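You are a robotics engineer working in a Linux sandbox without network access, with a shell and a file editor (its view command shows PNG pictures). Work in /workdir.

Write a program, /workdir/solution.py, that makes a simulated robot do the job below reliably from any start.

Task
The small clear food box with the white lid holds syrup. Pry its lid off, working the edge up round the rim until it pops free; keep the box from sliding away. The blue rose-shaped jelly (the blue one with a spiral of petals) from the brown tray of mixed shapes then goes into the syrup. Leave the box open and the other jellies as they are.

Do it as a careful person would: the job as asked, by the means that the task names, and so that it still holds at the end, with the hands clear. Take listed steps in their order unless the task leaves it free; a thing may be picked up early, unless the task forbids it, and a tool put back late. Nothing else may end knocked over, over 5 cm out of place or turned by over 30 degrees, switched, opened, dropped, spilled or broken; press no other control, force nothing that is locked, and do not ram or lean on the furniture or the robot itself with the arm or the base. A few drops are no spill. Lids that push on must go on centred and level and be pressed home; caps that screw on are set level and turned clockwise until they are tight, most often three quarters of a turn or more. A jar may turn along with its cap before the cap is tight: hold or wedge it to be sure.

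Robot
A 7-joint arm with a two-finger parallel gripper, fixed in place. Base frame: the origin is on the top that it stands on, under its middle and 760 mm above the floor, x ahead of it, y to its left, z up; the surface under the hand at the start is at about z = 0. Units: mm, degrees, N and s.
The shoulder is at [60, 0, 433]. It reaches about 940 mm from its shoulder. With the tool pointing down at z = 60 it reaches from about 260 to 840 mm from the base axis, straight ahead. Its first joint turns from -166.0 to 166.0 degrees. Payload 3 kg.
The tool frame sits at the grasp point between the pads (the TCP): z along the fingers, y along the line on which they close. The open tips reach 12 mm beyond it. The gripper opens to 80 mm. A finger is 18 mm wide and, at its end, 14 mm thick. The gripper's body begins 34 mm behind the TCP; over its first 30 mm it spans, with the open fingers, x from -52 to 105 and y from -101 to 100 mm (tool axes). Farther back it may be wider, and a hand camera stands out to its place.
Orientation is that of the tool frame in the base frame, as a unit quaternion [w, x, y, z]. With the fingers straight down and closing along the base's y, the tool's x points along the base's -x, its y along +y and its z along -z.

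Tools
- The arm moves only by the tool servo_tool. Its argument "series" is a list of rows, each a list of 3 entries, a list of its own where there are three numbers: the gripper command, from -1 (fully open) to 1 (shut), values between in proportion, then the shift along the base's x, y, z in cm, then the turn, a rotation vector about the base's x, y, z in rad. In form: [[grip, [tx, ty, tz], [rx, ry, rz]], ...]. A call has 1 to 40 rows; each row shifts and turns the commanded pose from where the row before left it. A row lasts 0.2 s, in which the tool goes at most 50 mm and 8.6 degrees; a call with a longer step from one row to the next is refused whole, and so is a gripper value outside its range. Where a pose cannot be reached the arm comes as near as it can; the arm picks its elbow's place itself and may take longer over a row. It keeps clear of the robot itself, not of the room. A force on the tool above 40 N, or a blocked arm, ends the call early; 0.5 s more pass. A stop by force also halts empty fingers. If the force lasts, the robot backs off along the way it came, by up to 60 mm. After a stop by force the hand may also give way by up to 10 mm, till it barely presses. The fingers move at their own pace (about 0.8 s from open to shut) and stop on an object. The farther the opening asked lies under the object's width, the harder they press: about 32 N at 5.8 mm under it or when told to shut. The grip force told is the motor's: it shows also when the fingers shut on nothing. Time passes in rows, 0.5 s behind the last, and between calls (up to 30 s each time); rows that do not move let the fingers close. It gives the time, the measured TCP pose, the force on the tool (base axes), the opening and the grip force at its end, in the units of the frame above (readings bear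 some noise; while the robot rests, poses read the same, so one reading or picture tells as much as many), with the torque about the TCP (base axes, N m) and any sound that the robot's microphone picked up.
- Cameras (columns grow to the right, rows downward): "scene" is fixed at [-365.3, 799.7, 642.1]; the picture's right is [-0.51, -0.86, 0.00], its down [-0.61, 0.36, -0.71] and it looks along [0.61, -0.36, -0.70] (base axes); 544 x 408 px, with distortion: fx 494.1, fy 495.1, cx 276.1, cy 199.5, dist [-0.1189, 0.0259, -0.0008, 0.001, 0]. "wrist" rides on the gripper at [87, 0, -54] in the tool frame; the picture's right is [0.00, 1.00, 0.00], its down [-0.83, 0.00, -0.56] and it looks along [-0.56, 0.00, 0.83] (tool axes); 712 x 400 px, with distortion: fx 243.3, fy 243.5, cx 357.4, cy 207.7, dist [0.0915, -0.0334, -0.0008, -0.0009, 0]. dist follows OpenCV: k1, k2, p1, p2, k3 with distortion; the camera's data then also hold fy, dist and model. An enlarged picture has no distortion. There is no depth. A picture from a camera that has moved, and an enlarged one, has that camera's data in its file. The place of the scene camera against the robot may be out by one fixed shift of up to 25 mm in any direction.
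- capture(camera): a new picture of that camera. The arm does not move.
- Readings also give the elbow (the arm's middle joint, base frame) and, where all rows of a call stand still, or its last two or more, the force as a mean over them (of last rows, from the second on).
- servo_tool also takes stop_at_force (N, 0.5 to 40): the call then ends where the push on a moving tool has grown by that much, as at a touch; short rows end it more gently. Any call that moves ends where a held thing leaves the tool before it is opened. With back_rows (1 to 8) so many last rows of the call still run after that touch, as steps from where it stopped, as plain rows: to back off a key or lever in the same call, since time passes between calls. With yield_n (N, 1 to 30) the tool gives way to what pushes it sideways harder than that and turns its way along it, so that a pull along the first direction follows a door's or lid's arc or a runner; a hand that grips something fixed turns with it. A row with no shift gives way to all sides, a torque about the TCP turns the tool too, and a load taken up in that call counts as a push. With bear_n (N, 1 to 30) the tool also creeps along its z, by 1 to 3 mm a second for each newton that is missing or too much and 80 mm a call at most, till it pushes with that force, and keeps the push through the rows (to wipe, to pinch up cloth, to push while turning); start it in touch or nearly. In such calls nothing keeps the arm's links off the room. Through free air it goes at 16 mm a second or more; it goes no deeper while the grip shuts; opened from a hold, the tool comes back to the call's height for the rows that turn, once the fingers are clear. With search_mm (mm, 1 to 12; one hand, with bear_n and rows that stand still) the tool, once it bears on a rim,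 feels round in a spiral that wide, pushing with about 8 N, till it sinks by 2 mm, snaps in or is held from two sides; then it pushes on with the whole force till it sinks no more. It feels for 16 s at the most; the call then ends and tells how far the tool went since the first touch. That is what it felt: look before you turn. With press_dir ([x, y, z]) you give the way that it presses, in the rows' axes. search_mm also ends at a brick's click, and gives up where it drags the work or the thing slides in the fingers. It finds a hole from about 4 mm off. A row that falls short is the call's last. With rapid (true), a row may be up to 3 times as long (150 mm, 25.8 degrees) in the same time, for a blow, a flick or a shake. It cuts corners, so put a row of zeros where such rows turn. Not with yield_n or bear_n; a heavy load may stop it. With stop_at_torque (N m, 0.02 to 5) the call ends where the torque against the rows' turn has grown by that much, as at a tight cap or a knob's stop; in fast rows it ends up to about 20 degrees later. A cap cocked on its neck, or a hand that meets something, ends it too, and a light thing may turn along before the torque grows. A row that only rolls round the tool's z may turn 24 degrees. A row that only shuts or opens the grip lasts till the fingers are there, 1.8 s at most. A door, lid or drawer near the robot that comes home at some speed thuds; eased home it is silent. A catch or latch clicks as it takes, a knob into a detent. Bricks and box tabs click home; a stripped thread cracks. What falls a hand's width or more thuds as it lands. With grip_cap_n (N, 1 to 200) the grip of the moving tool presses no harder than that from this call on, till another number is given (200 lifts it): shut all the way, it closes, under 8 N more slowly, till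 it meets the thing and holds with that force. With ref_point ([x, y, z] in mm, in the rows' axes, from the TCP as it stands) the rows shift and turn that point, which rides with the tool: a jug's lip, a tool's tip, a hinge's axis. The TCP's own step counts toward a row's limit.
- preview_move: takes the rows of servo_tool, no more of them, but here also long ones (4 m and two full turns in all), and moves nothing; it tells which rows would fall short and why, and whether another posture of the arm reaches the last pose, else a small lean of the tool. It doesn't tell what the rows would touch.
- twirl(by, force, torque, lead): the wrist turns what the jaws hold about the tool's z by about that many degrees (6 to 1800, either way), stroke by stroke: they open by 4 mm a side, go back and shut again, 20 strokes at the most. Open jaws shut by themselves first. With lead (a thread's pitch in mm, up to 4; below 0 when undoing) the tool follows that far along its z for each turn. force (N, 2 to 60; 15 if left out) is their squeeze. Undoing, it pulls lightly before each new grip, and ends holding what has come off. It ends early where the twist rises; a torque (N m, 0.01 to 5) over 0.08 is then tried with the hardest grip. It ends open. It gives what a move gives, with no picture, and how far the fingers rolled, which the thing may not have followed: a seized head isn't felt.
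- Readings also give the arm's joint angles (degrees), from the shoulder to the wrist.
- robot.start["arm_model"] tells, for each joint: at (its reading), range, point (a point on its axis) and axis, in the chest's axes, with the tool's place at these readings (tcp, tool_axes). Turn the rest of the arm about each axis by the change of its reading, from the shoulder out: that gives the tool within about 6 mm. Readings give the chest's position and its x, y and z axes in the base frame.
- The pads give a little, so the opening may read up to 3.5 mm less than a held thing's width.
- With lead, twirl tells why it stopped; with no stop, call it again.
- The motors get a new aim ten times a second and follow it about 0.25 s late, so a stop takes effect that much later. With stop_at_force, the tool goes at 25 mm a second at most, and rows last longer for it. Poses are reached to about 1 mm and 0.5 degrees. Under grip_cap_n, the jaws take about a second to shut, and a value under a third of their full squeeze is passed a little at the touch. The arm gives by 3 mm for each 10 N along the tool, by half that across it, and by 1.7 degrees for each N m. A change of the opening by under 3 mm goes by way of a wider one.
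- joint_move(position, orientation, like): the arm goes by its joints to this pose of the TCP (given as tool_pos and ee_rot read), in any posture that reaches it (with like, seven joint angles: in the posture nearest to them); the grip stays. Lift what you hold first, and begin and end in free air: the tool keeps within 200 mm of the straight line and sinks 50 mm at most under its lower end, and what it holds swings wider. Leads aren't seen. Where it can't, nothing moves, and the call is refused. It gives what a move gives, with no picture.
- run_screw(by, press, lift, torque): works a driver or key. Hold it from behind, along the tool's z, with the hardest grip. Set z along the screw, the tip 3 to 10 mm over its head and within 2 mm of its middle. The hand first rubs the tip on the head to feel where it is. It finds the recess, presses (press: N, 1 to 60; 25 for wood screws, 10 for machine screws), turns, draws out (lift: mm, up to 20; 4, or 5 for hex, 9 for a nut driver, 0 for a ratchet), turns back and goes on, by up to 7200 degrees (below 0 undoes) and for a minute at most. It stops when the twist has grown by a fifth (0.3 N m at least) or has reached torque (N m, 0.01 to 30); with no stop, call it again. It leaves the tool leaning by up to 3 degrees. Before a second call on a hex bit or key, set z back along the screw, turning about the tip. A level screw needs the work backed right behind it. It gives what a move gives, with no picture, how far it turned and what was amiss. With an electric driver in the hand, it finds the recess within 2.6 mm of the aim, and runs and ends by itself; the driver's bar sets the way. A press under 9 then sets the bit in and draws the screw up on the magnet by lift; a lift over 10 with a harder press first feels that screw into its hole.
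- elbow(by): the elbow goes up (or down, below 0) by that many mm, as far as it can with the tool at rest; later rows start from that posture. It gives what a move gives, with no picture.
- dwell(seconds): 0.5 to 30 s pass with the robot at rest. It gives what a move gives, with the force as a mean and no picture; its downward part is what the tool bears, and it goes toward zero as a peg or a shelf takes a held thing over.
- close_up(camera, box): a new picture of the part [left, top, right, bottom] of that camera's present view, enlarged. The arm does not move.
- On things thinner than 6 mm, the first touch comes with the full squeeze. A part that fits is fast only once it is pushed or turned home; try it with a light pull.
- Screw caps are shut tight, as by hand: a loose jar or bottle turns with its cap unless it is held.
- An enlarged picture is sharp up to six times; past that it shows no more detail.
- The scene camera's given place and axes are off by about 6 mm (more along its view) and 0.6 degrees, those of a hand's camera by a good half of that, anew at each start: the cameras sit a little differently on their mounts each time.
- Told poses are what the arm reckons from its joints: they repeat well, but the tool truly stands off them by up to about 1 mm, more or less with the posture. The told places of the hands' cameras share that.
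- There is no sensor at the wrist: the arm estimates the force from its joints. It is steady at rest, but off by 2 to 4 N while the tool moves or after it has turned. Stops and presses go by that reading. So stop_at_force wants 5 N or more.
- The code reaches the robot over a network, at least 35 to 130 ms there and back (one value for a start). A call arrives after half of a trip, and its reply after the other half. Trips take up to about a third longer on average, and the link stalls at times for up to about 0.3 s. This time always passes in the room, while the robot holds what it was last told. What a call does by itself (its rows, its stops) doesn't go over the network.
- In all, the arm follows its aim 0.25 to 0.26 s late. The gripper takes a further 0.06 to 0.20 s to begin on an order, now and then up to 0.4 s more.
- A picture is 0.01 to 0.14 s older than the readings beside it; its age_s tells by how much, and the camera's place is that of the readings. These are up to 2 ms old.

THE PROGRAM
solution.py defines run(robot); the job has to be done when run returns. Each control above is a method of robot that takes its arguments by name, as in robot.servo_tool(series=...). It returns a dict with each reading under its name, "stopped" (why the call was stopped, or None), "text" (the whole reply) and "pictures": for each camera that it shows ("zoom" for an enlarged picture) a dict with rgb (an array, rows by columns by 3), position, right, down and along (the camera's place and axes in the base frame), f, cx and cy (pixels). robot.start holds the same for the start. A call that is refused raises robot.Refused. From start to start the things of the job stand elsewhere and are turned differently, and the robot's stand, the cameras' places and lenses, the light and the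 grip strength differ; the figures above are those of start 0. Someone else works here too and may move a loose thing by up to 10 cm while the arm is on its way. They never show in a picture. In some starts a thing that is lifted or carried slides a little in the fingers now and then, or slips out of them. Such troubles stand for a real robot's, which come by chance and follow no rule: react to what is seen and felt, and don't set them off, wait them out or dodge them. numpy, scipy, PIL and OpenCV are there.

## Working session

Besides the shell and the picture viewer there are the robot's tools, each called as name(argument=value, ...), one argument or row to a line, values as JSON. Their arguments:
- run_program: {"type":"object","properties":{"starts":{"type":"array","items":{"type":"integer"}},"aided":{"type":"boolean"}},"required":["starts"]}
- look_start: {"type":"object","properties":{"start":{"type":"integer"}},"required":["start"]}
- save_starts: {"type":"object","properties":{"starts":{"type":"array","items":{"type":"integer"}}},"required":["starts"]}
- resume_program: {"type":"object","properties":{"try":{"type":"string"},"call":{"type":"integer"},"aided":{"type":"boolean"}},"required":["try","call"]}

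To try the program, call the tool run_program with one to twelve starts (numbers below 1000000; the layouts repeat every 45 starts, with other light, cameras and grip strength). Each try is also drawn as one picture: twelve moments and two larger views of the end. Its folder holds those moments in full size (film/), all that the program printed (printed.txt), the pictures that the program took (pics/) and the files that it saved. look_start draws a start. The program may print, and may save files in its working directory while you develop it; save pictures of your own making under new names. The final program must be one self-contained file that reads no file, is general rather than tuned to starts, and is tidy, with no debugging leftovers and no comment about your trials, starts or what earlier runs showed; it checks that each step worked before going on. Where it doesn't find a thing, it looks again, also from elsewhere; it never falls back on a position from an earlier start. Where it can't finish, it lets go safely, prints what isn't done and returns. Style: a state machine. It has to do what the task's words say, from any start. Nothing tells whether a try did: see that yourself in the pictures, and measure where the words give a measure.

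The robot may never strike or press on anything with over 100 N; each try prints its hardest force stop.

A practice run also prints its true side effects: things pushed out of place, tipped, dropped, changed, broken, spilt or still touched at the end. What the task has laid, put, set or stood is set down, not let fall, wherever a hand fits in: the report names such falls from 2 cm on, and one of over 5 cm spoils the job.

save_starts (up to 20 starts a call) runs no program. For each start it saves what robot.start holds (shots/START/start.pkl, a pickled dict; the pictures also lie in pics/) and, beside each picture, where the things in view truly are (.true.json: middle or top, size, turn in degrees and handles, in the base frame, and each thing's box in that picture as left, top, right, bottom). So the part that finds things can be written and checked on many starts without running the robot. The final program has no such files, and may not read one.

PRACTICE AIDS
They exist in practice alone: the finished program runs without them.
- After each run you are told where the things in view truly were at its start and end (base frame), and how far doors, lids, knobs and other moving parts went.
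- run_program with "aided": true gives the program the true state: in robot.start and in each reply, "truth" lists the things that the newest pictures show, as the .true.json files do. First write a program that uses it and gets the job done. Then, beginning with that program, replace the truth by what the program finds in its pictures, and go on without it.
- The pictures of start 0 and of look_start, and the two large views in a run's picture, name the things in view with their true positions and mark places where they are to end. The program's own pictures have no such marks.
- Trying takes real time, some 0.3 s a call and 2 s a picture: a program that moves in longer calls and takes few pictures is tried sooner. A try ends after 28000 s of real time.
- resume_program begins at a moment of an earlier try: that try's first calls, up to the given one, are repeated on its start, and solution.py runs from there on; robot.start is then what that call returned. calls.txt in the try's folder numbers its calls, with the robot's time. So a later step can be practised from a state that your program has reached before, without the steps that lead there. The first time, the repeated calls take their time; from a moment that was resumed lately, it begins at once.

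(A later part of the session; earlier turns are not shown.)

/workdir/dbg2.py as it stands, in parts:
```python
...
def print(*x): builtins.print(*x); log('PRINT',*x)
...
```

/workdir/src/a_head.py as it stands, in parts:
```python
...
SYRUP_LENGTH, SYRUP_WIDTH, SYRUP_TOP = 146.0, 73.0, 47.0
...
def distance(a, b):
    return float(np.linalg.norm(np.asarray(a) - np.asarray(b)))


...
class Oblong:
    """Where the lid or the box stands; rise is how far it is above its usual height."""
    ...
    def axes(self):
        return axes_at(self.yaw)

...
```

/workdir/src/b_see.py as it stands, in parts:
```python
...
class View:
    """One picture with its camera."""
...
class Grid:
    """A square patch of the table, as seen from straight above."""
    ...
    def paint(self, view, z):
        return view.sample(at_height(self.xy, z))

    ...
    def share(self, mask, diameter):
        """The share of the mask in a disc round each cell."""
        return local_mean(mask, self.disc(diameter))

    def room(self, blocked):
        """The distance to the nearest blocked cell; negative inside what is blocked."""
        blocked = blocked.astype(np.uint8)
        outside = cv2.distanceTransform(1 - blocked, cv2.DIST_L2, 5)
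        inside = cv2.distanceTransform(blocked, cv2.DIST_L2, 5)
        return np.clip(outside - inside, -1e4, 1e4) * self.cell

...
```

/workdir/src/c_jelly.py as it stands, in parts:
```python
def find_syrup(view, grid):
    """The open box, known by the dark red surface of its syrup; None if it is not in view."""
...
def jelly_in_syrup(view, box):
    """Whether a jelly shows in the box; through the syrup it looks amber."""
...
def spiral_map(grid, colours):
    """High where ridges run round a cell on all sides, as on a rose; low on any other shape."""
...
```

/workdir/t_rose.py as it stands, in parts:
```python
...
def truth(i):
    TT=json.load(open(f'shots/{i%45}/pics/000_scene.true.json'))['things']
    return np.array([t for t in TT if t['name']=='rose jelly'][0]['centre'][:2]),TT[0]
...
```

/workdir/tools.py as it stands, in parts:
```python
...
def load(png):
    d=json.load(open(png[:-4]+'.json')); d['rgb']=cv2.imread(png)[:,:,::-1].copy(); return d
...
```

```bash
cd /workdir && ls runs | tail -30 && ls runs/021_start4 runs/021_start4/pics | head -100 && cut -c1-260 runs/021_start4/log.txt && cat t_in.py tools.py
```

```text
010_start2
011_start21
011_start6
012_start6
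013_start17
013_start23
013_start3
013_start5
013_start6
013_start8
014_start3
014_start5
014_start6
014_start8
015_start6
016_start23
017_start26
017_start28
017_start6
018_start0
018_start3
019_start14
019_start8
020_start8
021_start1
021_start2
021_start4
021_start5
021_start7
021_start9
runs/021_start4:
calls.txt
film
film.png
log.txt
moves.txt
pics
printed.txt
solution.py

runs/021_start4/pics:
000_scene.json
000_scene.png
000_wrist.json
000_wrist.png
001_scene.json
001_scene.png
003_wrist.json
003_wrist.png
006_wrist.json
006_wrist.png
009_wrist.json
009_wrist.png
011_wrist.json
011_wrist.png
032_wrist.json
032_wrist.png
034_wrist.json
034_wrist.png
035_zoom.json
035_zoom.png
038_wrist.json
038_wrist.png
039_zoom.json
039_zoom.png
042_wrist.json
042_wrist.png
045_wrist.json
045_wrist.png
046_zoom.json
046_zoom.png
049_wrist.json
049_wrist.png
050_zoom.json
050_zoom.png
052_wrist.json
052_wrist.png
066_wrist.json
066_wrist.png
067_zoom.json
067_zoom.png
070_wrist.json
070_wrist.png
071_zoom.json
071_zoom.png
073_wrist.json
073_wrist.png
081_wrist.json
081_wrist.png
090_wrist.json
090_wrist.png
091_zoom.json
091_zoom.png
096_wrist.json
096_wrist.png
098_wrist.json
098_wrist.png
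099_zoom.json
099_zoom.png
102_wrist.json
102_wrist.png
103_zoom.json
103_zoom.png
105_wrist.json
105_wrist.png
106_zoom.json
106_zoom.png
116_wrist.json
116_wrist.png
117_zoom.json
117_zoom.png
3 FIND_BOX 3.4 [ 63. 624. 300.] l0 w79.9 cpu0.5 box [ 55.9 692.3] y90 r4 cam[0. 0.] || box [50,694,30] -90 t0 | lid [50,694,59] -90 t0 | lly [308,617,13]  t 
7 MEASURE_LID 12.5 [ 84. 692. 199.] l0 w79.9 cpu0.2 box [ 50.3 694.9] y90 r2 cam[2.5 4. ] || box [50,694,30] -90 t0 | lid [50,694,59] -90 t0 | lly [308,617,13]  t 
11 PINCH_LID 20.9 [ 94. 695.  76.] l0 w10.8 cpu0.1 rests [[-0.0, -120.0, 7], [60.0, -120.0, 5], [-200.0, -0.0, -5]] || box [51,694,30] -90 t0 | lid [51,694,59] -90 t0 | lly [308,617,13]  t 
18 PRY_LID 30.7 [ 94. 695. 104.] l0 w10.8 cpu0.0  || box [53,693,30] -90 t0 | lid [52,694,86] -90 t1 | lly [308,617,13]  t ['pop']
21 LAY_LID_DOWN 39.4 [214. 695.  31.] l0 w31.7 cpu0.0  || box [53,693,30] -90 t0 | lid [166,694,13] -90 t3 | lly [308,617,13]  t 
25 FIND_BOX 44.2 [ 51. 612. 300.] l0 w31.9 cpu0.2 box [ 54.3 691.9] y90 r0 cam[2.5 4. ] || box [53,693,30] -90 t0 | lid [166,694,13] -90 t3 | lly [308,617,13]  t 
34 FIND_ROSE 55.9 [162. 554. 380.] l0 w43.7 cpu2.2 rose [307.4 620.6] cam[2.5 4. ] || box [53,693,30] -90 t0 | lid [166,694,13] -90 t3 | lly [308,617,13]  t 
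40 MEASURE_ROSE 64.7 [335. 610. 141.] l0 w43.7 cpu0.5 rose [307.  618.2] cam[1.1 3.4] deep 43 -5.0 shallow 43 1.1 || box [53,693,30] -90 t0 | lid [166,694,13] -90 t3 | lly [308,617,13]  t 
50 SLIDE_ROSE 79.8 [307. 640.  49.] l0 w44.1 cpu0.2  || box [53,693,30] -90 t0 | lid [166,694,13] -90 t3 | lly [307,639,13]  t 
57 MEASURE_ROSE 89.1 [280. 652. 140.] l0 w44.1 cpu0.4 rose [306.8 640.8] cam[0.9 3.2] deep 2 4.6 shallow 2 8.1 || box [53,693,30] -90 t0 | lid [166,694,13] -90 t3 | lly [307,639,13]  t 
63 PICK_ROSE 101.1 [307. 641. 100.] l0 w34.9 cpu0.2  || box [53,693,30] -90 t0 | lid [166,694,13] -90 t3 | lly [308,640,95]  t 
65 CARRY_ROSE 104.9 [ 24. 693. 100.] l0 w34.9 cpu0.1 box [ 54.3 693.4] y90 r0 cam[0.9 3.2] || box [53,693,30] -90 t0 | lid [166,694,13] -90 t3 | lly [25,692,94]  t 
69 DIP_ROSE 115.1 [ 55. 694. 100.] l0 w43.0 cpu0.1  || box [53,693,30] -90 t0 | lid [166,694,13] -90 t3 | lly [51,694,14]  t 
73 CHECK_ROSE 117.3 [ 24. 694. 160.] l0 w43.0 cpu0.1 box [ 53.6 694.9] y90 r0 cam[0.9 3.2] || box [53,693,30] -90 t0 | lid [166,694,13] -90 t3 | lly [51,694,14]  t 
80 FIND_ROSE 125.7 [ 30. 659. 220.] l0 w43.9 cpu0.9 rose [ 28.6 681. ] cam[0.9 3.2] || box [53,693,30] -90 t0 | lid [166,694,13] -90 t3 | lly [51,694,14]  t 
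86 MEASURE_ROSE 135.6 [ -2. 680. 140.] l0 w43.9 cpu0.4 rose [ 28.6 681. ] cam[0.9 3.2] deep 53 -0.0 shallow 54 -0.6 || box [53,693,30] -90 t0 | lid [166,694,13] -90 t3 | lly [51,694,14]  t 
PRINT The jelly is no longer in the fingers; looking for it.
91 PICK_ROSE 151.2 [ 30. 682.  27.] l0 w43.6 cpu0.1  || box [67,688,30] -91 t0 | lid [166,694,13] -90 t3 | lly [62,694,14]  t 
95 CHECK_ROSE 155.5 [ 84. 694. 161.] l0 w43.6 cpu0.1 box [ 67.1 688.9] y90 r0 cam[0.9 3.2] || box [67,688,30] -91 t0 | lid [166,694,13] -90 t3 | lly [62,694,14]  t 
PRINT Done: the lid is off and the blue rose jelly is in the syrup.
from t_rose import *
ims=[]
for r in RUNS:
    j,b=truth(int(r.split('start')[1])); c=np.array(b['centre'][:2])
    A=sorted(glob.glob(f'runs/{r}/pics/*.png'))
    for p in A[-2:]:
        v=View(load(p)); B=find_syrup(v,Grid(c,200,1.5)); g=Grid(c,85,0.5); g.xy=B.centre+g.offsets@B.axes
        col=g.paint(v,47.)[0][70:-70]; ims.append(np.clip(col*1.6,0,255).astype(np.uint8)[:,:,::-1])
cv2.imwrite('v/a.png',np.vstack([np.hstack(ims[k:k+4]) for k in range(0,12,4)]))
import json,glob,pickle,time,sys,os
import cv2,numpy as np
np.set_printoptions(precision=1, suppress=True, linewidth=200)
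def load(png):
    d=json.load(open(png[:-4]+'.json')); d['rgb']=cv2.imread(png)[:,:,::-1].copy(); return d
def ray(d,u,v):
    K=np.array([[d['f'],0,d['cx']],[0,d.get('fy',d['f']),d['cy']],[0,0,1]])
    x,y=cv2.undistortPoints(np.array([[[u,v]]],float),K,np.array(d.get('dist',[0]*5),float))[0,0]
    r=x*np.array(d['right'])+y*np.array(d['down'])+np.array(d['along']); return np.array(d['position']),r/np.linalg.norm(r)
def tri(rays):
    A=sum(np.eye(3)-np.outer(r,r) for o,r in rays); b=sum((np.eye(3)-np.outer(r,r))@o for o,r in rays); return np.linalg.solve(A,b)
def onz(d,u,v,z):
    o,r=ray(d,u,v); return o+r*(z-o[2])/r[2]
```

```bash
cd /workdir && cut -c1-260 runs/021_start7/log.txt; ls runs/021_start7/pics | grep png | tr '\n' ' '
```

```text
3 FIND_BOX 3.5 [832. -46. 300.] l0 w79.9 cpu0.6 box [910.7 -46.9] y-0 r0 cam[0. 0.] || box [912,-50,30] 180 t0 | lly [617,-308,13]  t | lid [912,-50,59] 180 t0 
7 MEASURE_LID 12.5 [860. -67. 197.] l0 w79.9 cpu0.3 box [912.7 -49.9] y-0 r1 cam[ 2.4 -2.9] || box [912,-50,30] 180 t0 | lly [617,-308,13]  t | lid [912,-50,59] 180 t0 
11 PINCH_LID 21.0 [870. -93.  78.] l13 w10.6 cpu0.2 rests [[-35.0, -125.0, 6], [-100.0, -125.0, 1], [-60.0, -180.0, -3]] || box [912,-50,30] 180 t0 | lly [617,-308,13]  t | lid [912,-50,59] 180 t0 
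20 PRY_LID 33.2 [871. -92. 106.] l13 w10.6 cpu0.0  || box [914,-53,30] 180 t0 | lly [617,-308,13]  t | lid [913,-50,83] 180 t4 ['pop']
23 LAY_LID_DOWN 41.8 [ 835. -217.   36.] l13 w31.7 cpu0.0  || box [914,-53,30] 180 t0 | lly [617,-308,13]  t | lid [877,-174,13] 180 t3 
27 FIND_BOX 47.0 [830. -46. 299.] l0 w31.7 cpu0.1 box [912.7 -51.9] y0 r0 cam[ 2.4 -2.9] || box [914,-53,30] 180 t0 | lly [617,-308,13]  t | lid [877,-174,13] 180 t3 
33 FIND_ROSE 55.1 [ 667. -154.  380.] l0 w43.7 cpu1.1 rose [ 620.3 -306.8] cam[ 2.4 -2.9] || box [914,-53,30] 180 t0 | lly [617,-308,13]  t | lid [877,-174,13] 180 t3 
39 MEASURE_ROSE 63.7 [ 605. -333.  139.] l0 w43.7 cpu0.4 rose [ 617.7 -306.2] cam[ 1.4 -3.2] deep 133 -5.0 shallow 134 0.3 || box [914,-53,30] 180 t0 | lly [617,-308,13]  t | lid [877,-174,13] 180 t3 
50 SLIDE_ROSE 79.4 [ 639. -305.   49.] l0 w43.9 cpu0.2  || box [914,-53,30] 180 t0 | lly [638,-306,13]  t | lid [877,-174,13] 180 t3 
57 MEASURE_ROSE 88.8 [ 653. -280.  140.] l0 w43.9 cpu0.4 rose [ 639.7 -305.2] cam[ 1.8 -3.5] deep 93 3.6 shallow 93 7.1 || box [914,-53,30] 180 t0 | lly [638,-306,13]  t | lid [877,-174,13] 180 t3 
63 PICK_ROSE 100.6 [ 639. -306.  100.] l0 w34.3 cpu0.2  || box [914,-53,30] 180 t0 | lly [638,-307,95]  t | lid [877,-174,13] 180 t3 
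65 CARRY_ROSE 105.2 [847. -20. 100.] l0 w34.3 cpu0.1 box [912.  -52.6] y0 r0 cam[ 1.8 -3.5] || box [914,-53,30] 180 t0 | lly [846,-21,96]  t | lid [877,-174,13] 180 t3 
69 DIP_ROSE 113.6 [896. -52. 101.] l22 w43.2 cpu0.0  || box [914,-53,30] 180 t0 | lly [903,-48,14]  t | lid [877,-174,13] 180 t3 
73 CHECK_ROSE 116.1 [856. -21. 161.] l0 w43.2 cpu0.1 box [914.2 -54.9] y0 r0 cam[ 1.8 -3.5] || box [914,-53,30] 180 t0 | lly [903,-48,14]  t | lid [877,-174,13] 180 t3 
83 FIND_ROSE 128.9 [860. -51. 221.] l0 w43.2 cpu1.6 rose [ 574.9 -350.2] cam[ 1.8 -3.5] || box [914,-53,30] 180 t0 | lly [903,-48,14]  t | lid [877,-174,13] 180 t3 
89 MEASURE_ROSE 140.3 [ 558. -376.  140.] l0 w43.2 cpu0.4 rose [ 574.9 -350.2] cam[ 1.8 -3.5] deep 48 0.1 shallow 46 2.8 || box [914,-53,30] 180 t0 | lly [903,-48,14]  t | lid [877,-174,13] 180 t3 
93 PICK_ROSE 151.9 [ 574. -350.  100.] l0 w34.8 cpu0.1  || box [914,-53,30] 180 t0 | lly [903,-48,14]  t | lid [877,-174,13] 180 t3 
95 CARRY_ROSE 156.9 [845. -77. 100.] l0 w34.8 cpu0.1 box [912.  -51.9] y-0 r0 cam[ 1.8 -3.5] || box [914,-53,30] 180 t0 | lly [903,-48,14]  t | lid [877,-174,13] 180 t3 
99 DIP_ROSE 165.2 [897. -51. 101.] l22 w43.0 cpu0.1  || box [914,-53,30] 180 t0 | lly [903,-48,14]  t | lid [877,-174,13] 180 t3 
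103 CHECK_ROSE 167.6 [852. -75. 160.] l0 w43.0 cpu0.1 box [913.4 -53.6] y-2 r0 cam[ 1.8 -3.5] || box [914,-53,30] 180 t0 | lly [903,-48,14]  t | lid [877,-174,13] 180 t3 
PRINT Done: the lid is off and the blue rose jelly is in the syrup.
000_scene.png 000_wrist.png 001_scene.png 003_wrist.png 006_wrist.png 009_wrist.png 011_wrist.png 034_wrist.png 036_wrist.png 037_zoom.png 041_wrist.png 043_wrist.png 044_zoom.png 047_wrist.png 048_zoom.png 050_wrist.png 065_wrist.png 066_zoom.png 069_wrist.png 070_zoom.png 072_wrist.png 080_wrist.png 089_wrist.png 090_zoom.png 095_wrist.png 097_wrist.png 098_zoom.png 101_wrist.png 102_zoom.png 104_wrist.png 105_zoom.png 108_wrist.png 109_zoom.png 117_wrist.png 125_wrist.png 126_zoom.png 
```

```bash
cd /workdir && python3 mont.py a 2 0.9 runs/021_start4/pics/091_zoom.png runs/021_start4/pics/117_zoom.png runs/021_start7/pics/090_zoom.png runs/021_start7/pics/126_zoom.png runs/021_start4/pics/090_wrist.png runs/021_start7/pics/089_wrist.png; ls v | head; cat mont.py; cat t_rose.py
```

```text
a.png
b.png
c.png
m14wrist.png
m26wrist.png
m28wrist.png
m2scene.png
m4scene.png
m6scene.png
m6wrist.png
import sys,cv2,numpy as np
def mont(files,out,cols=3,scale=1):
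    ims=[cv2.imread(f) for f in files]
    h=max(i.shape[0] for i in ims);w=max(i.shape[1] for i in ims)
    rows=(len(ims)+cols-1)//cols
    M=np.zeros((rows*h,cols*w,3),np.uint8)
    for k,i in enumerate(ims):
        M[k//cols*h:k//cols*h+i.shape[0],k%cols*w:k%cols*w+i.shape[1]]=i
        cv2.putText(M,files[k][-28:],(k%cols*w+3,k//cols*h+14),0,0.45,(0,255,255),1)
    if scale!=1: M=cv2.resize(M,None,fx=scale,fy=scale,interpolation=cv2.INTER_AREA if scale<1 else cv2.INTER_CUBIC)
    cv2.imwrite(out,M)
if __name__=="__main__":
    mont(sys.argv[4:],sys.argv[1],int(sys.argv[2]),float(sys.argv[3]))
exec(open('tools.py').read())
exec(open('src/a_head.py').read()+open('src/b_see.py').read()+open('src/c_jelly.py').read())
def truth(i):
    TT=json.load(open(f'shots/{i%45}/pics/000_scene.true.json'))['things']
    return np.array([t for t in TT if t['name']=='rose jelly'][0]['centre'][:2]),TT[0]
RUNS=['011_start21','013_start3','013_start5','013_start8','013_start17','013_start23']
if __name__=='__main__':
  for r in RUNS:
    j,b=truth(int(r.split('start')[1]))
    A=sorted(glob.glob(f'runs/{r}/pics/*.png'))
    o=[]
    for p in A[6:12]:
        v=View(load(p)); g=Grid(j,200,0.6); sp=spiral_map(g,g.paint(v,24.)[0]); pk=(sp>0.2)&(sp==cv2.dilate(sp,g.disc(25)))
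        L=[(distance(xy,j),s,blueness(v,xy)) for xy,s in zip(g.xy[pk],sp[pk])]
        o.append(f"{p[-9:-4]}{v.eye[2]:.0f}: {max([l[1] for l in L if l[0]<15],default=0):.2f}/{max([l[1] for l in L if l[0]>15 and l[2]>-0.03],default=0):.2f}")
    print(r,*o)
    c=np.array(b['centre'][:2]); o=[]
    for p in A[2:]:
        v=View(load(p)); B=find_syrup(v,Grid(c,300,1.5))
        if B: o.append(f"{p[-13:-8]}: {np.round((B.centre-c)@Oblong(c,b['yaw']).axes.T)} y{wrap(B.yaw-b['yaw'],180):.0f} s{B.score:.2f}")
    print('   syrup',*o); o=[]
    for p in A[2:5]:
        v=View(load(p))
        for B in find_lids(v,Grid(c,300,2.))+[fit_lid(v,Oblong(c,b['yaw']))]: o.append(f"{p[-13:-8]}: {np.round((B.centre-c)@Oblong(c,b['yaw']).axes.T)} y{wrap(B.yaw-b['yaw'],180):.0f} r{B.rise:.0f} s{B.score:.2f}")
    print('   lid',*o)Traceback (most recent call last):
  File "/workdir/mont.py", line 13, in <module>
    mont(sys.argv[4:],sys.argv[1],int(sys.argv[2]),float(sys.argv[3]))
    ~~~~^^^^^^^^^^^^^^^^^^^^^^^^^^^^^^^^^^^^^^^^^^^^^^^^^^^^^^^^^^^^^^
  File "/workdir/mont.py", line 11, in mont
    cv2.imwrite(out,M)
    ~~~~~~~~~~~^^^^^^^
cv2.error: OpenCV(4.12.0) /io/opencv/modules/imgcodecs/src/loadsave.cpp:1051: error: (-2:Unspecified error) could not find a writer for the specified extension in function 'imwrite_'
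```

View /workdir/v/a.png

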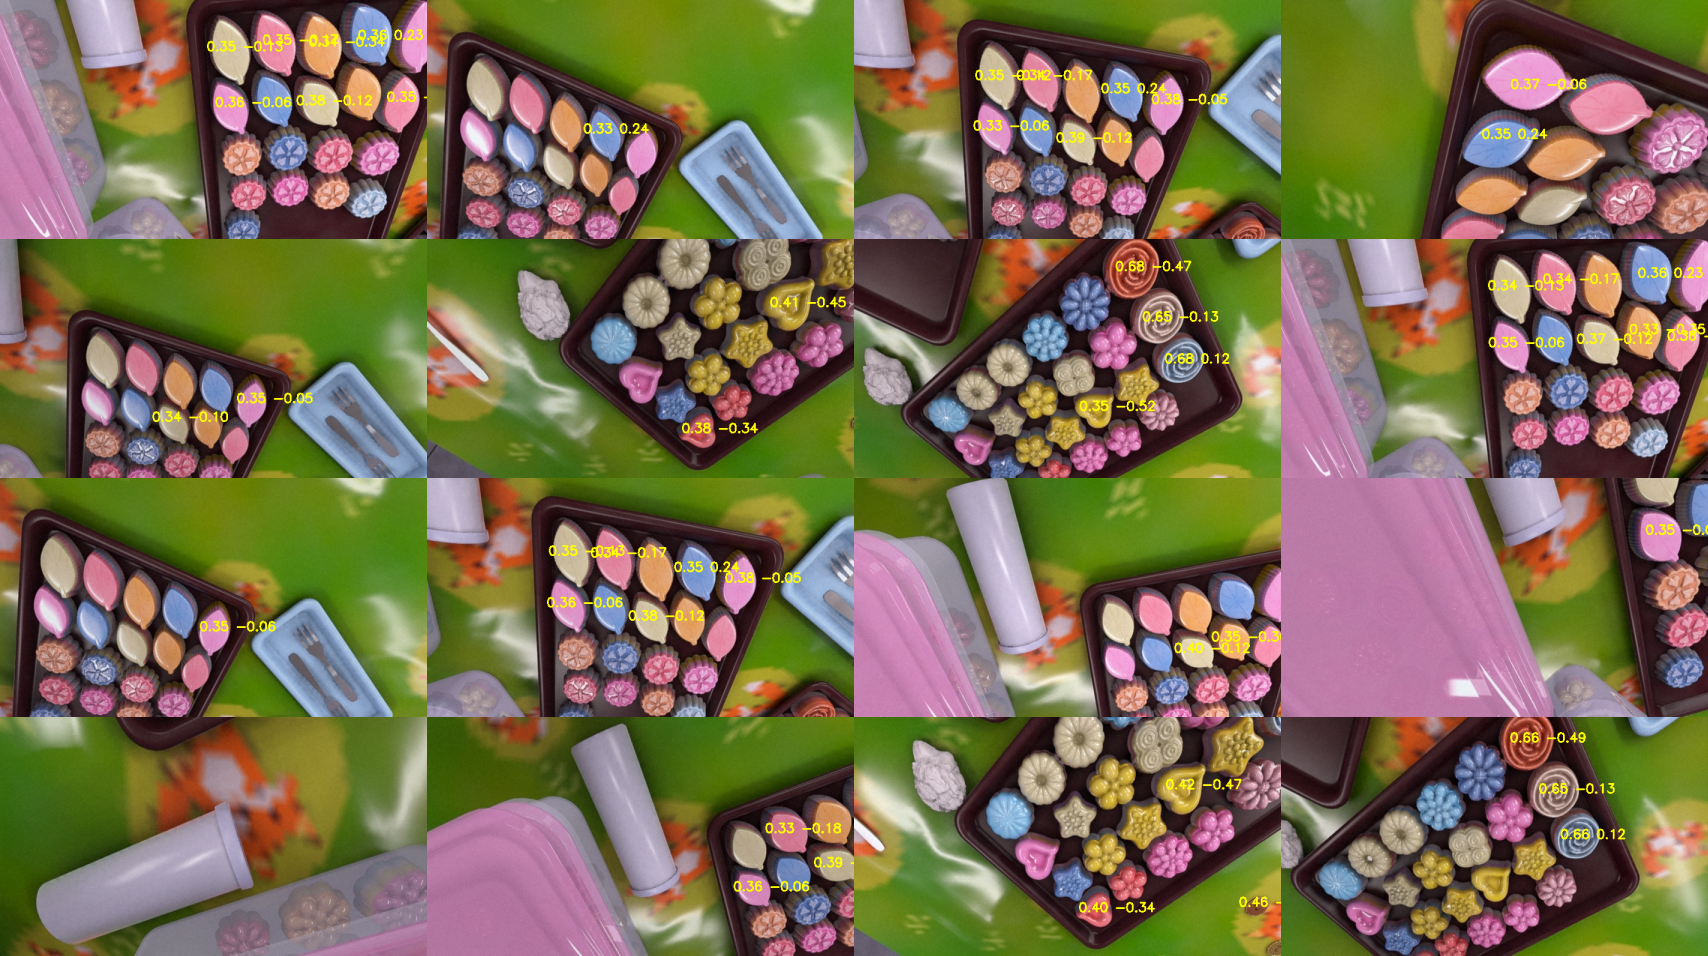

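```bash
cd /workdir && python3 mont.py v/a.png 2 0.9 runs/021_start4/pics/091_zoom.png runs/021_start4/pics/117_zoom.png runs/021_start7/pics/090_zoom.png runs/021_start7/pics/126_zoom.png runs/021_start4/pics/090_wrist.png runs/021_start7/pics/089_wrist.png
```

```text
(no output)
```

View /workdir/v/a.png

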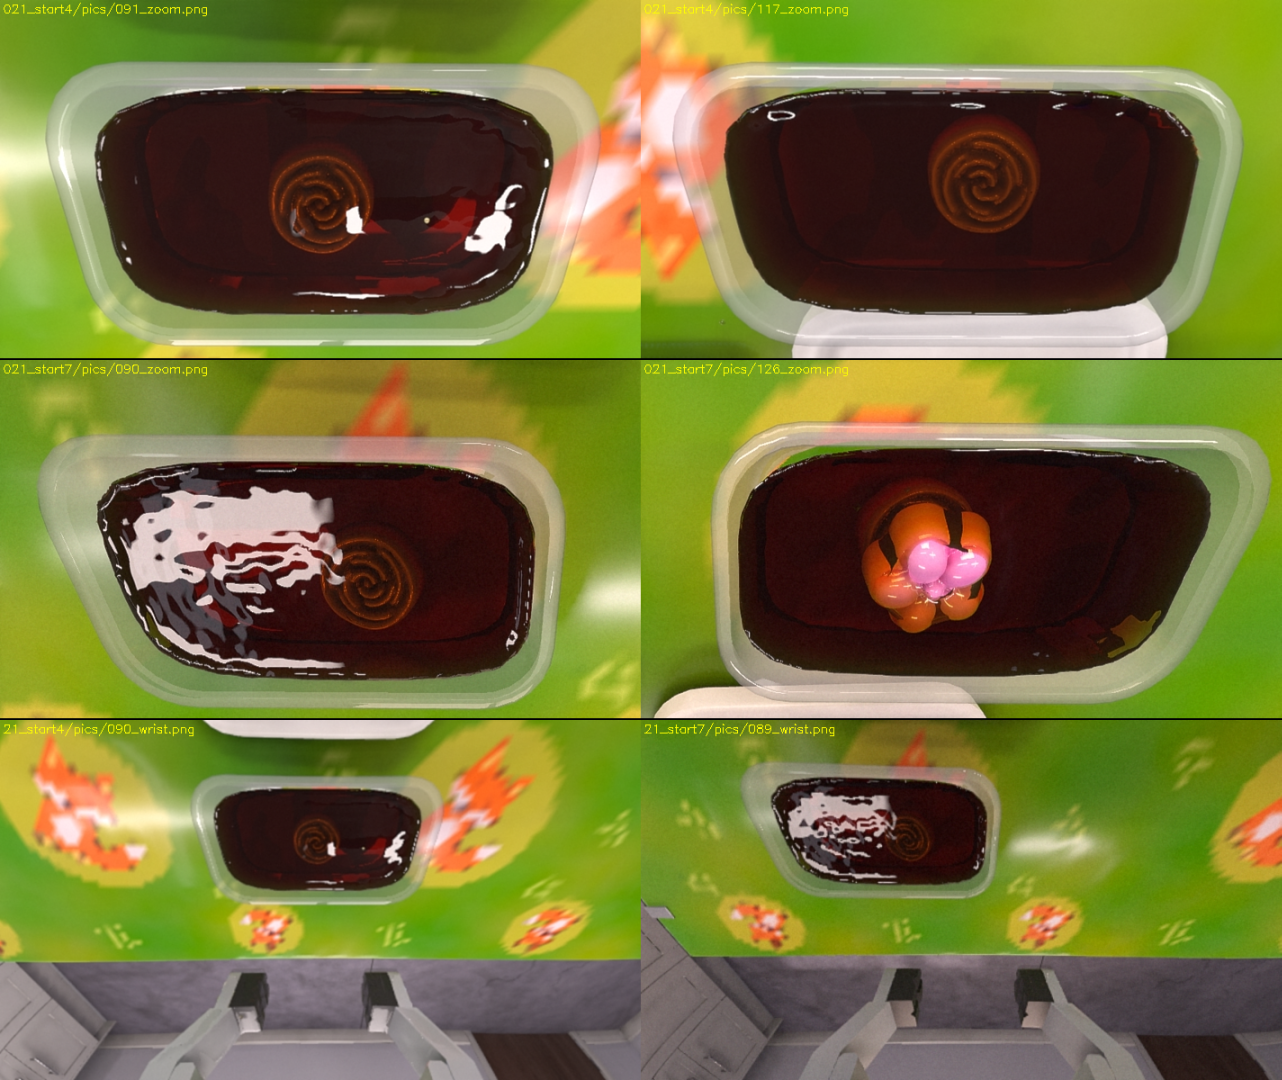

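```bash
cd /workdir && cat > t_in.py <<'E'
from t_rose import *
import re
S=[]
for r in sorted(glob.glob('runs/01[3-9]*')+glob.glob('runs/02*')):
    j,b=truth(int(r.split('start')[1])); c=np.array(b['centre'][:2])
    for p in sorted(glob.glob(f'{r}/pics/*.png')):
        if 'scene' in p: continue
        d=json.load(open(p[:-4]+'.json'))
        if distance(d['position'][:2],c)>130 or d['position'][2]>240: continue
        v=View(load(p)); B=find_syrup(v,Grid(c,220,1.5))
        if B: S.append((p,B.centre,B.yaw))
pickle.dump(S,open('v/syrups.pkl','wb'))
ims=[]
for p,c,y in S:
    v=View(load(p)); B=Oblong(c,y); g=Grid(c,80,0.8); g.xy=B.centre+g.offsets@B.axes
    col=g.paint(v,47.)[0][48:-48]; im=np.clip(col*1.6,0,255).astype(np.uint8)[:,:,::-1].copy()
    cv2.putText(im,f"{len(ims)} {p[5:8]}s{p.split('start')[1].split('/')[0]} {p.split('/')[-1][:5]}",(2,10),0,0.38,(0,255,255),1); ims.append(im)
while len(ims)%8: ims.append(ims[0]*0)
cv2.imwrite('v/a.png',np.vstack([np.hstack(ims[k:k+8]) for k in range(0,len(ims),8)]))
print(len(S))
E
python3 t_in.py
```

```text
61
```

View /workdir/v/a.png

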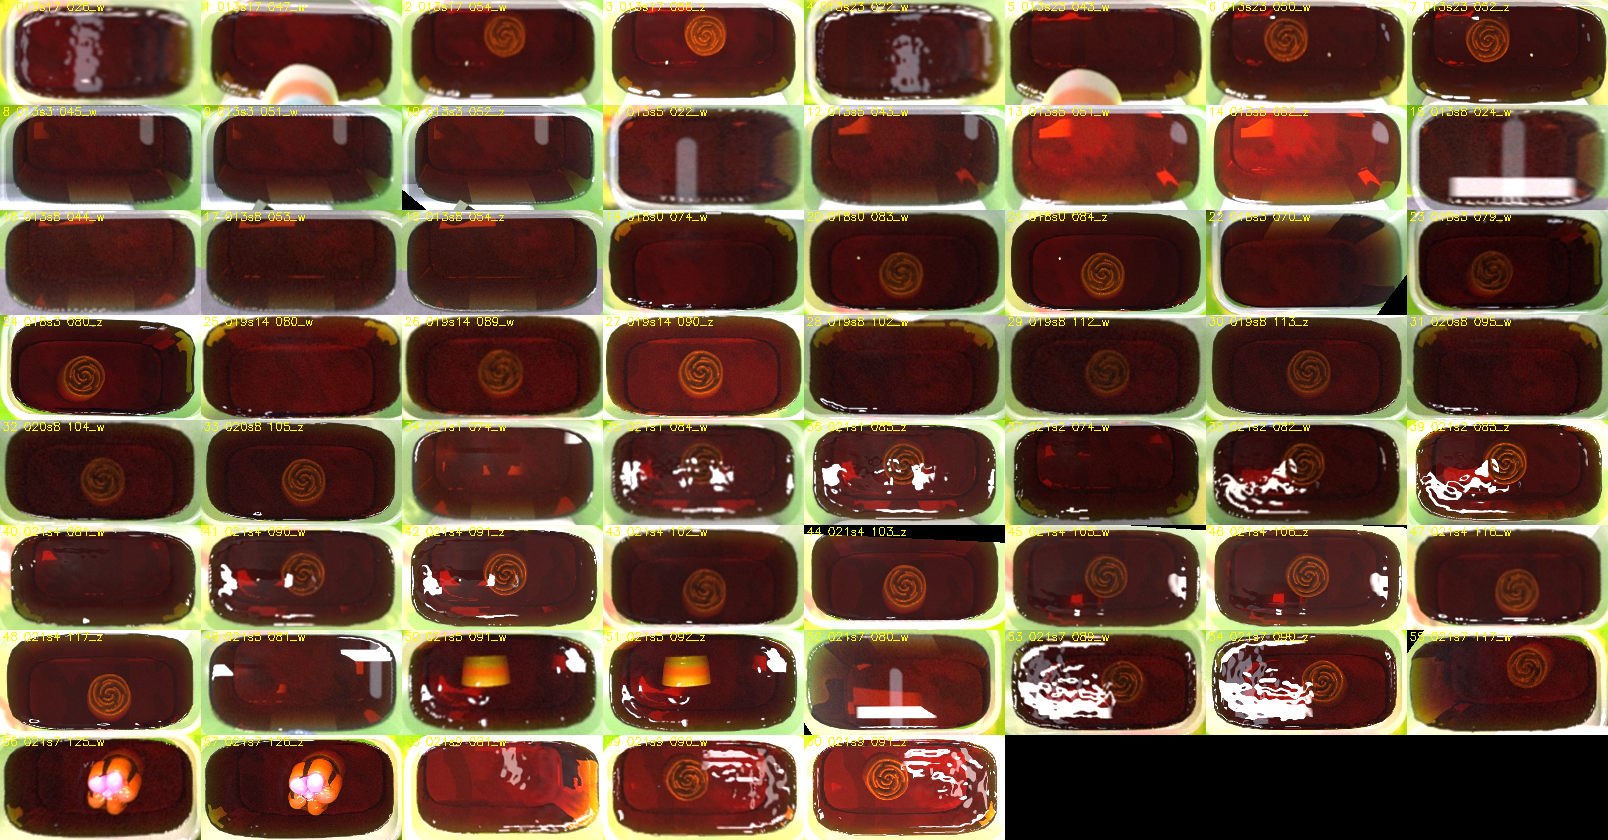

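```bash
cd /workdir && cat > t_in2.py <<'E'
from t_rose import *
S=pickle.load(open('v/syrups.pkl','rb'))
POS={2,3,6,7,20,21,23,24,26,27,29,30,32,33,35,36,38,39,41,42,43,44,45,46,47,48,50,51,53,54,55,56,57,59,60}
def amber(view,box):
    grid = Grid(box.centre, SYRUP_LENGTH / 2, 0.5)
    colours=grid.paint(view, SYRUP_TOP)[0]
    red, green, blue = np.moveaxis(cv2.GaussianBlur(colours, None, 1.0), -1, 0)
    loc=np.abs(grid.offsets @ box.axes.T)
    inside = np.all(loc < [SYRUP_LENGTH / 2 - 6, SYRUP_WIDTH / 2 - 4], axis=-1)
    middle = np.all(loc < [SYRUP_LENGTH / 2 - 22, SYRUP_WIDTH / 2 - 18], axis=-1)
    clear=inside&(grid.room(blue>np.median(blue[inside])+20)>1)
    def mean(im,d): return grid.share(im*clear,d)/(grid.share(clear,d)+0.03)
    a=green-blue-np.median((green-blue)[clear])
    m=mean(a,28); ring=(grid.share(a*clear,60)*60**2-grid.share(a*clear,40)*40**2)/(grid.share(clear,60)*60**2-grid.share(clear,40)*40**2+30)
    sp=spiral_map(grid,colours)
    return m[middle].max(),(m-ring)[middle].max(),sp[middle].max()
for k,(p,c,y) in enumerate(S):
    print(k,'POS' if k in POS else '   ',p[-8:-4],np.round(amber(View(load(p)),Oblong(c,y)),2).tolist(),jelly_in_syrup(View(load(p)),Oblong(c,y)))
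E
python3 t_in2.py | sed 's/\([0-9]\.[0-9][0-9]\)[0-9]*/\1/g' | sort -k2,2 | awk '{printf "%s | ", $0; if(NR%3==0) print ""}'
```

```text
0     rist [4.46, 2.16, 0.20] False | 1     rist [6.94, 6.07, 0.15] True | 11     rist [1.45, 1.02, 0.10] False | 
12     rist [4.53, 4.78, 0.10] False | 13     rist [9.27, 9.34, 0.10] False | 15     rist [2.41, 0.77, 0.15] False | 
16     rist [1.87, 1.12, 0.10] False | 17     rist [2.13, 1.48, 0.12] False | 19     rist [4.01, 3.53, 0.10] False | 
22     rist [5.42, 4.80, 0.10] False | 25     rist [1.77, 1.38, 0.07] False | 28     rist [8.51, 7.51, 0.10] False | 
31     rist [5.88, 5.36, 0.10] False | 34     rist [3.09, 1.98, 0.14] False | 37     rist [5.36, 4.92, 0.12] False | 
4     rist [1.99, 2.05, 0.12] False | 40     rist [5.51, 4.36, 0.09] False | 49     rist [2.43, 3.03, 0.10] False | 
5     rist [8.31, 7.48, 0.10] False | 52     rist [8.14, 8.02, 0.15] False | 58     rist [6.38, 5.03, 0.18] False | 
8     rist [4.57, 4.71, 0.28] False | 9     rist [5.01, 5.40, 0.30] False | 10     zoom [5.03, 5.53, 0.34] False | 
14     zoom [10.44, 10.21, 0.11] False | 18     zoom [1.96, 1.25, 0.10] False | 2 POS rist [17.62, 18.01, 0.54] True | 
20 POS rist [14.22, 14.03, 0.57] True | 21 POS zoom [17.20, 17.09, 0.64] True | 23 POS rist [9.73, 10.0, 0.50] True | 
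24 POS zoom [15.69, 15.89, 0.67] True | 26 POS rist [12.52, 12.43, 0.43] True | 27 POS zoom [18.59, 18.12, 0.64] True | 
29 POS rist [7.69, 7.94, 0.40] True | 3 POS zoom [25.85, 26.13, 0.62] True | 30 POS zoom [10.30, 10.27, 0.62] True | 
32 POS rist [10.06, 10.38, 0.47] True | 33 POS zoom [12.51, 12.55, 0.63] True | 35 POS rist [8.97, 9.56, 0.18] False | 
36 POS zoom [12.39, 12.69, 0.20] True | 38 POS rist [10.14, 10.28, 0.46] True | 39 POS zoom [16.20, 16.34, 0.51] True | 
41 POS rist [10.39, 10.65, 0.31] False | 42 POS zoom [13.60, 13.77, 0.41] False | 43 POS rist [11.15, 11.31, 0.51] True | 
44 POS zoom [15.23, 15.31, 0.64] True | 45 POS rist [8.80, 8.97, 0.58] False | 46 POS zoom [11.77, 12.11, 0.66] True | 
47 POS rist [12.64, 12.88, 0.50] True | 48 POS zoom [16.19, 16.32, 0.66] True | 50 POS rist [60.04, 60.04, 0.12] True | 
51 POS zoom [66.11, 65.88, 0.15] True | 53 POS rist [9.88, 10.27, 0.30] False | 54 POS zoom [13.36, 13.81, 0.31] False | 
55 POS rist [12.39, 12.67, 0.56] True | 56 POS rist [40.63, 32.22, 0.17] True | 57 POS zoom [44.15, 35.47, 0.17] True | 
59 POS rist [13.65, 14.05, 0.54] False | 6 POS rist [14.47, 14.27, 0.57] True | 60 POS zoom [18.57, 19.04, 0.63] True | 
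7 POS zoom [15.23, 15.02, 0.67] True | 
```

```bash
cd /workdir && python3 mont.py v/a.png 2 1.1 runs/021_start7/pics/080_wrist.png runs/013_start17/pics/047_wrist.png runs/021_start7/pics/041_wrist.png runs/021_start7/pics/095_wrist.png runs/021_start4/pics/042_wrist.png runs/021_start4/pics/096_wrist.png; grep -n "lly" runs/021_start5/moves.txt | tail -14 | cut -c1-250
```

```text
69:58 88.9 [257.2, 487.0, 68.8] [  61   39    5  126  -12   15 -105] [0.3, 3.1, -1.0] 48.1 0.1  box [-2,780,30] -90 t0 | lid [124,735,13] -91 t3 | lly [258,487,13]  t
71:60 90.6 [258.2, 486.8, 43.0] [  62   43    4  124  -13   13 -105] [0.9, 3.1, -2.0] 48.1 0.1  box [-2,780,30] -90 t0 | lid [124,735,13] -91 t3 | lly [258,487,13]  t
72:61 93.8 [257.4, 486.5, 18.3] [  62   47    4  122  -14   11 -104] [0.1, -0.1, -0.7] 48.1 0.0  box [-2,780,30] -90 t0 | lid [124,735,13] -91 t3 | lly [258,487,13]  t
73:62 96.2 [257.5, 486.5, 18.3] [  62   47    4  122  -14   11 -104] [0.2, -0.1, -0.8] 35.1 2.1  box [-2,780,30] -90 t0 | lid [124,735,13] -91 t3 | lly [258,486,14]  t
74:63 99.3 [258.0, 486.6, 99.3] [  60   34    6  128  -11   18 -106] [-1.2, 0.9, -0.8] 35.1 2.0  box [-2,780,30] -90 t0 | lid [124,735,13] -91 t3 | lly [261,486,83]  t
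76:64 104.5 [-38.4, 775.7, 99.2] [ 93  74   9  49 -10  58 -81] [-1.1, -1.1, -0.3] 35.1 2.3  box [-2,780,30] -90 t0 | lid [124,735,13] -91 t3 | lly [-36,775,83]  t
79:66 106.1 [-0.3, 765.1, 100.1] [ 89  68   9  60 -10  52 -81] [-1.0, -2.2, -1.6] 35.1 1.9  box [-2,780,30] -90 t0 | lid [124,735,13] -91 t3 | lly [2,765,84]  t
80:67 110.3 [-0.3, 764.7, 37.9] [ 90  78   9  52 -11  50 -82] [0.5, 2.1, 3.2] 35.1 2.5 ['stopped in row 17: the force on the tool changed by as much as was asked; the commanded po'] box [-2,780,30] -90 t0 | lid [124,735,13] -91 t3 | lly [2,764,23]  t
81:68 111.5 [-1.8, 764.0, 35.0] [ 90  78   8  53 -11  49 -81] [0.2, 0.1, 2.4] 35.5 2.5  box [-2,780,30] -90 t0 | lid [124,735,13] -91 t3 | lly [1,764,21]  t
82:69 113.0 [-1.4, 763.7, 33.1] [ 90  78   8  53 -11  49 -81] [0.4, 0.2, -0.8] 43.3 0.0  box [-2,780,30] -90 t0 | lid [124,735,13] -91 t3 | lly [2,764,23]  t
83:70 116.4 [-1.9, 763.7, 100.3] [ 89  67   9  62 -12  50 -80] [0.8, 0.2, 0.1] 43.3 0.0  box [-2,780,30] -90 t0 | lid [124,735,13] -91 t3 | lly [2,765,23]  t
85:71 117.7 [-0.9, 764.2, 139.8] [ 88  62  10  65 -12  52 -80] [-0.1, -0.3, -0.5] 43.3 0.0  box [-2,780,30] -90 t0 | lid [124,735,13] -91 t3 | lly [2,765,23]  t
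86:72 118.7 [-30.9, 778.5, 160.0] [ 91  66  10  55 -11  60 -79] [0.4, -0.4, -1.5] 43.3 0.0  box [-2,780,30] -90 t0 | lid [124,735,13] -91 t3 | lly [2,765,23]  t
89:75 120.2 [-31.3, 778.9, 200.3] [ 91  62  11  56 -11  62 -79] [0.1, 1.4, -2.1] 43.3 0.1  box [-2,780,30] -90 t0 | lid [124,735,13] -91 t3 | lly [2,765,23]  t
```

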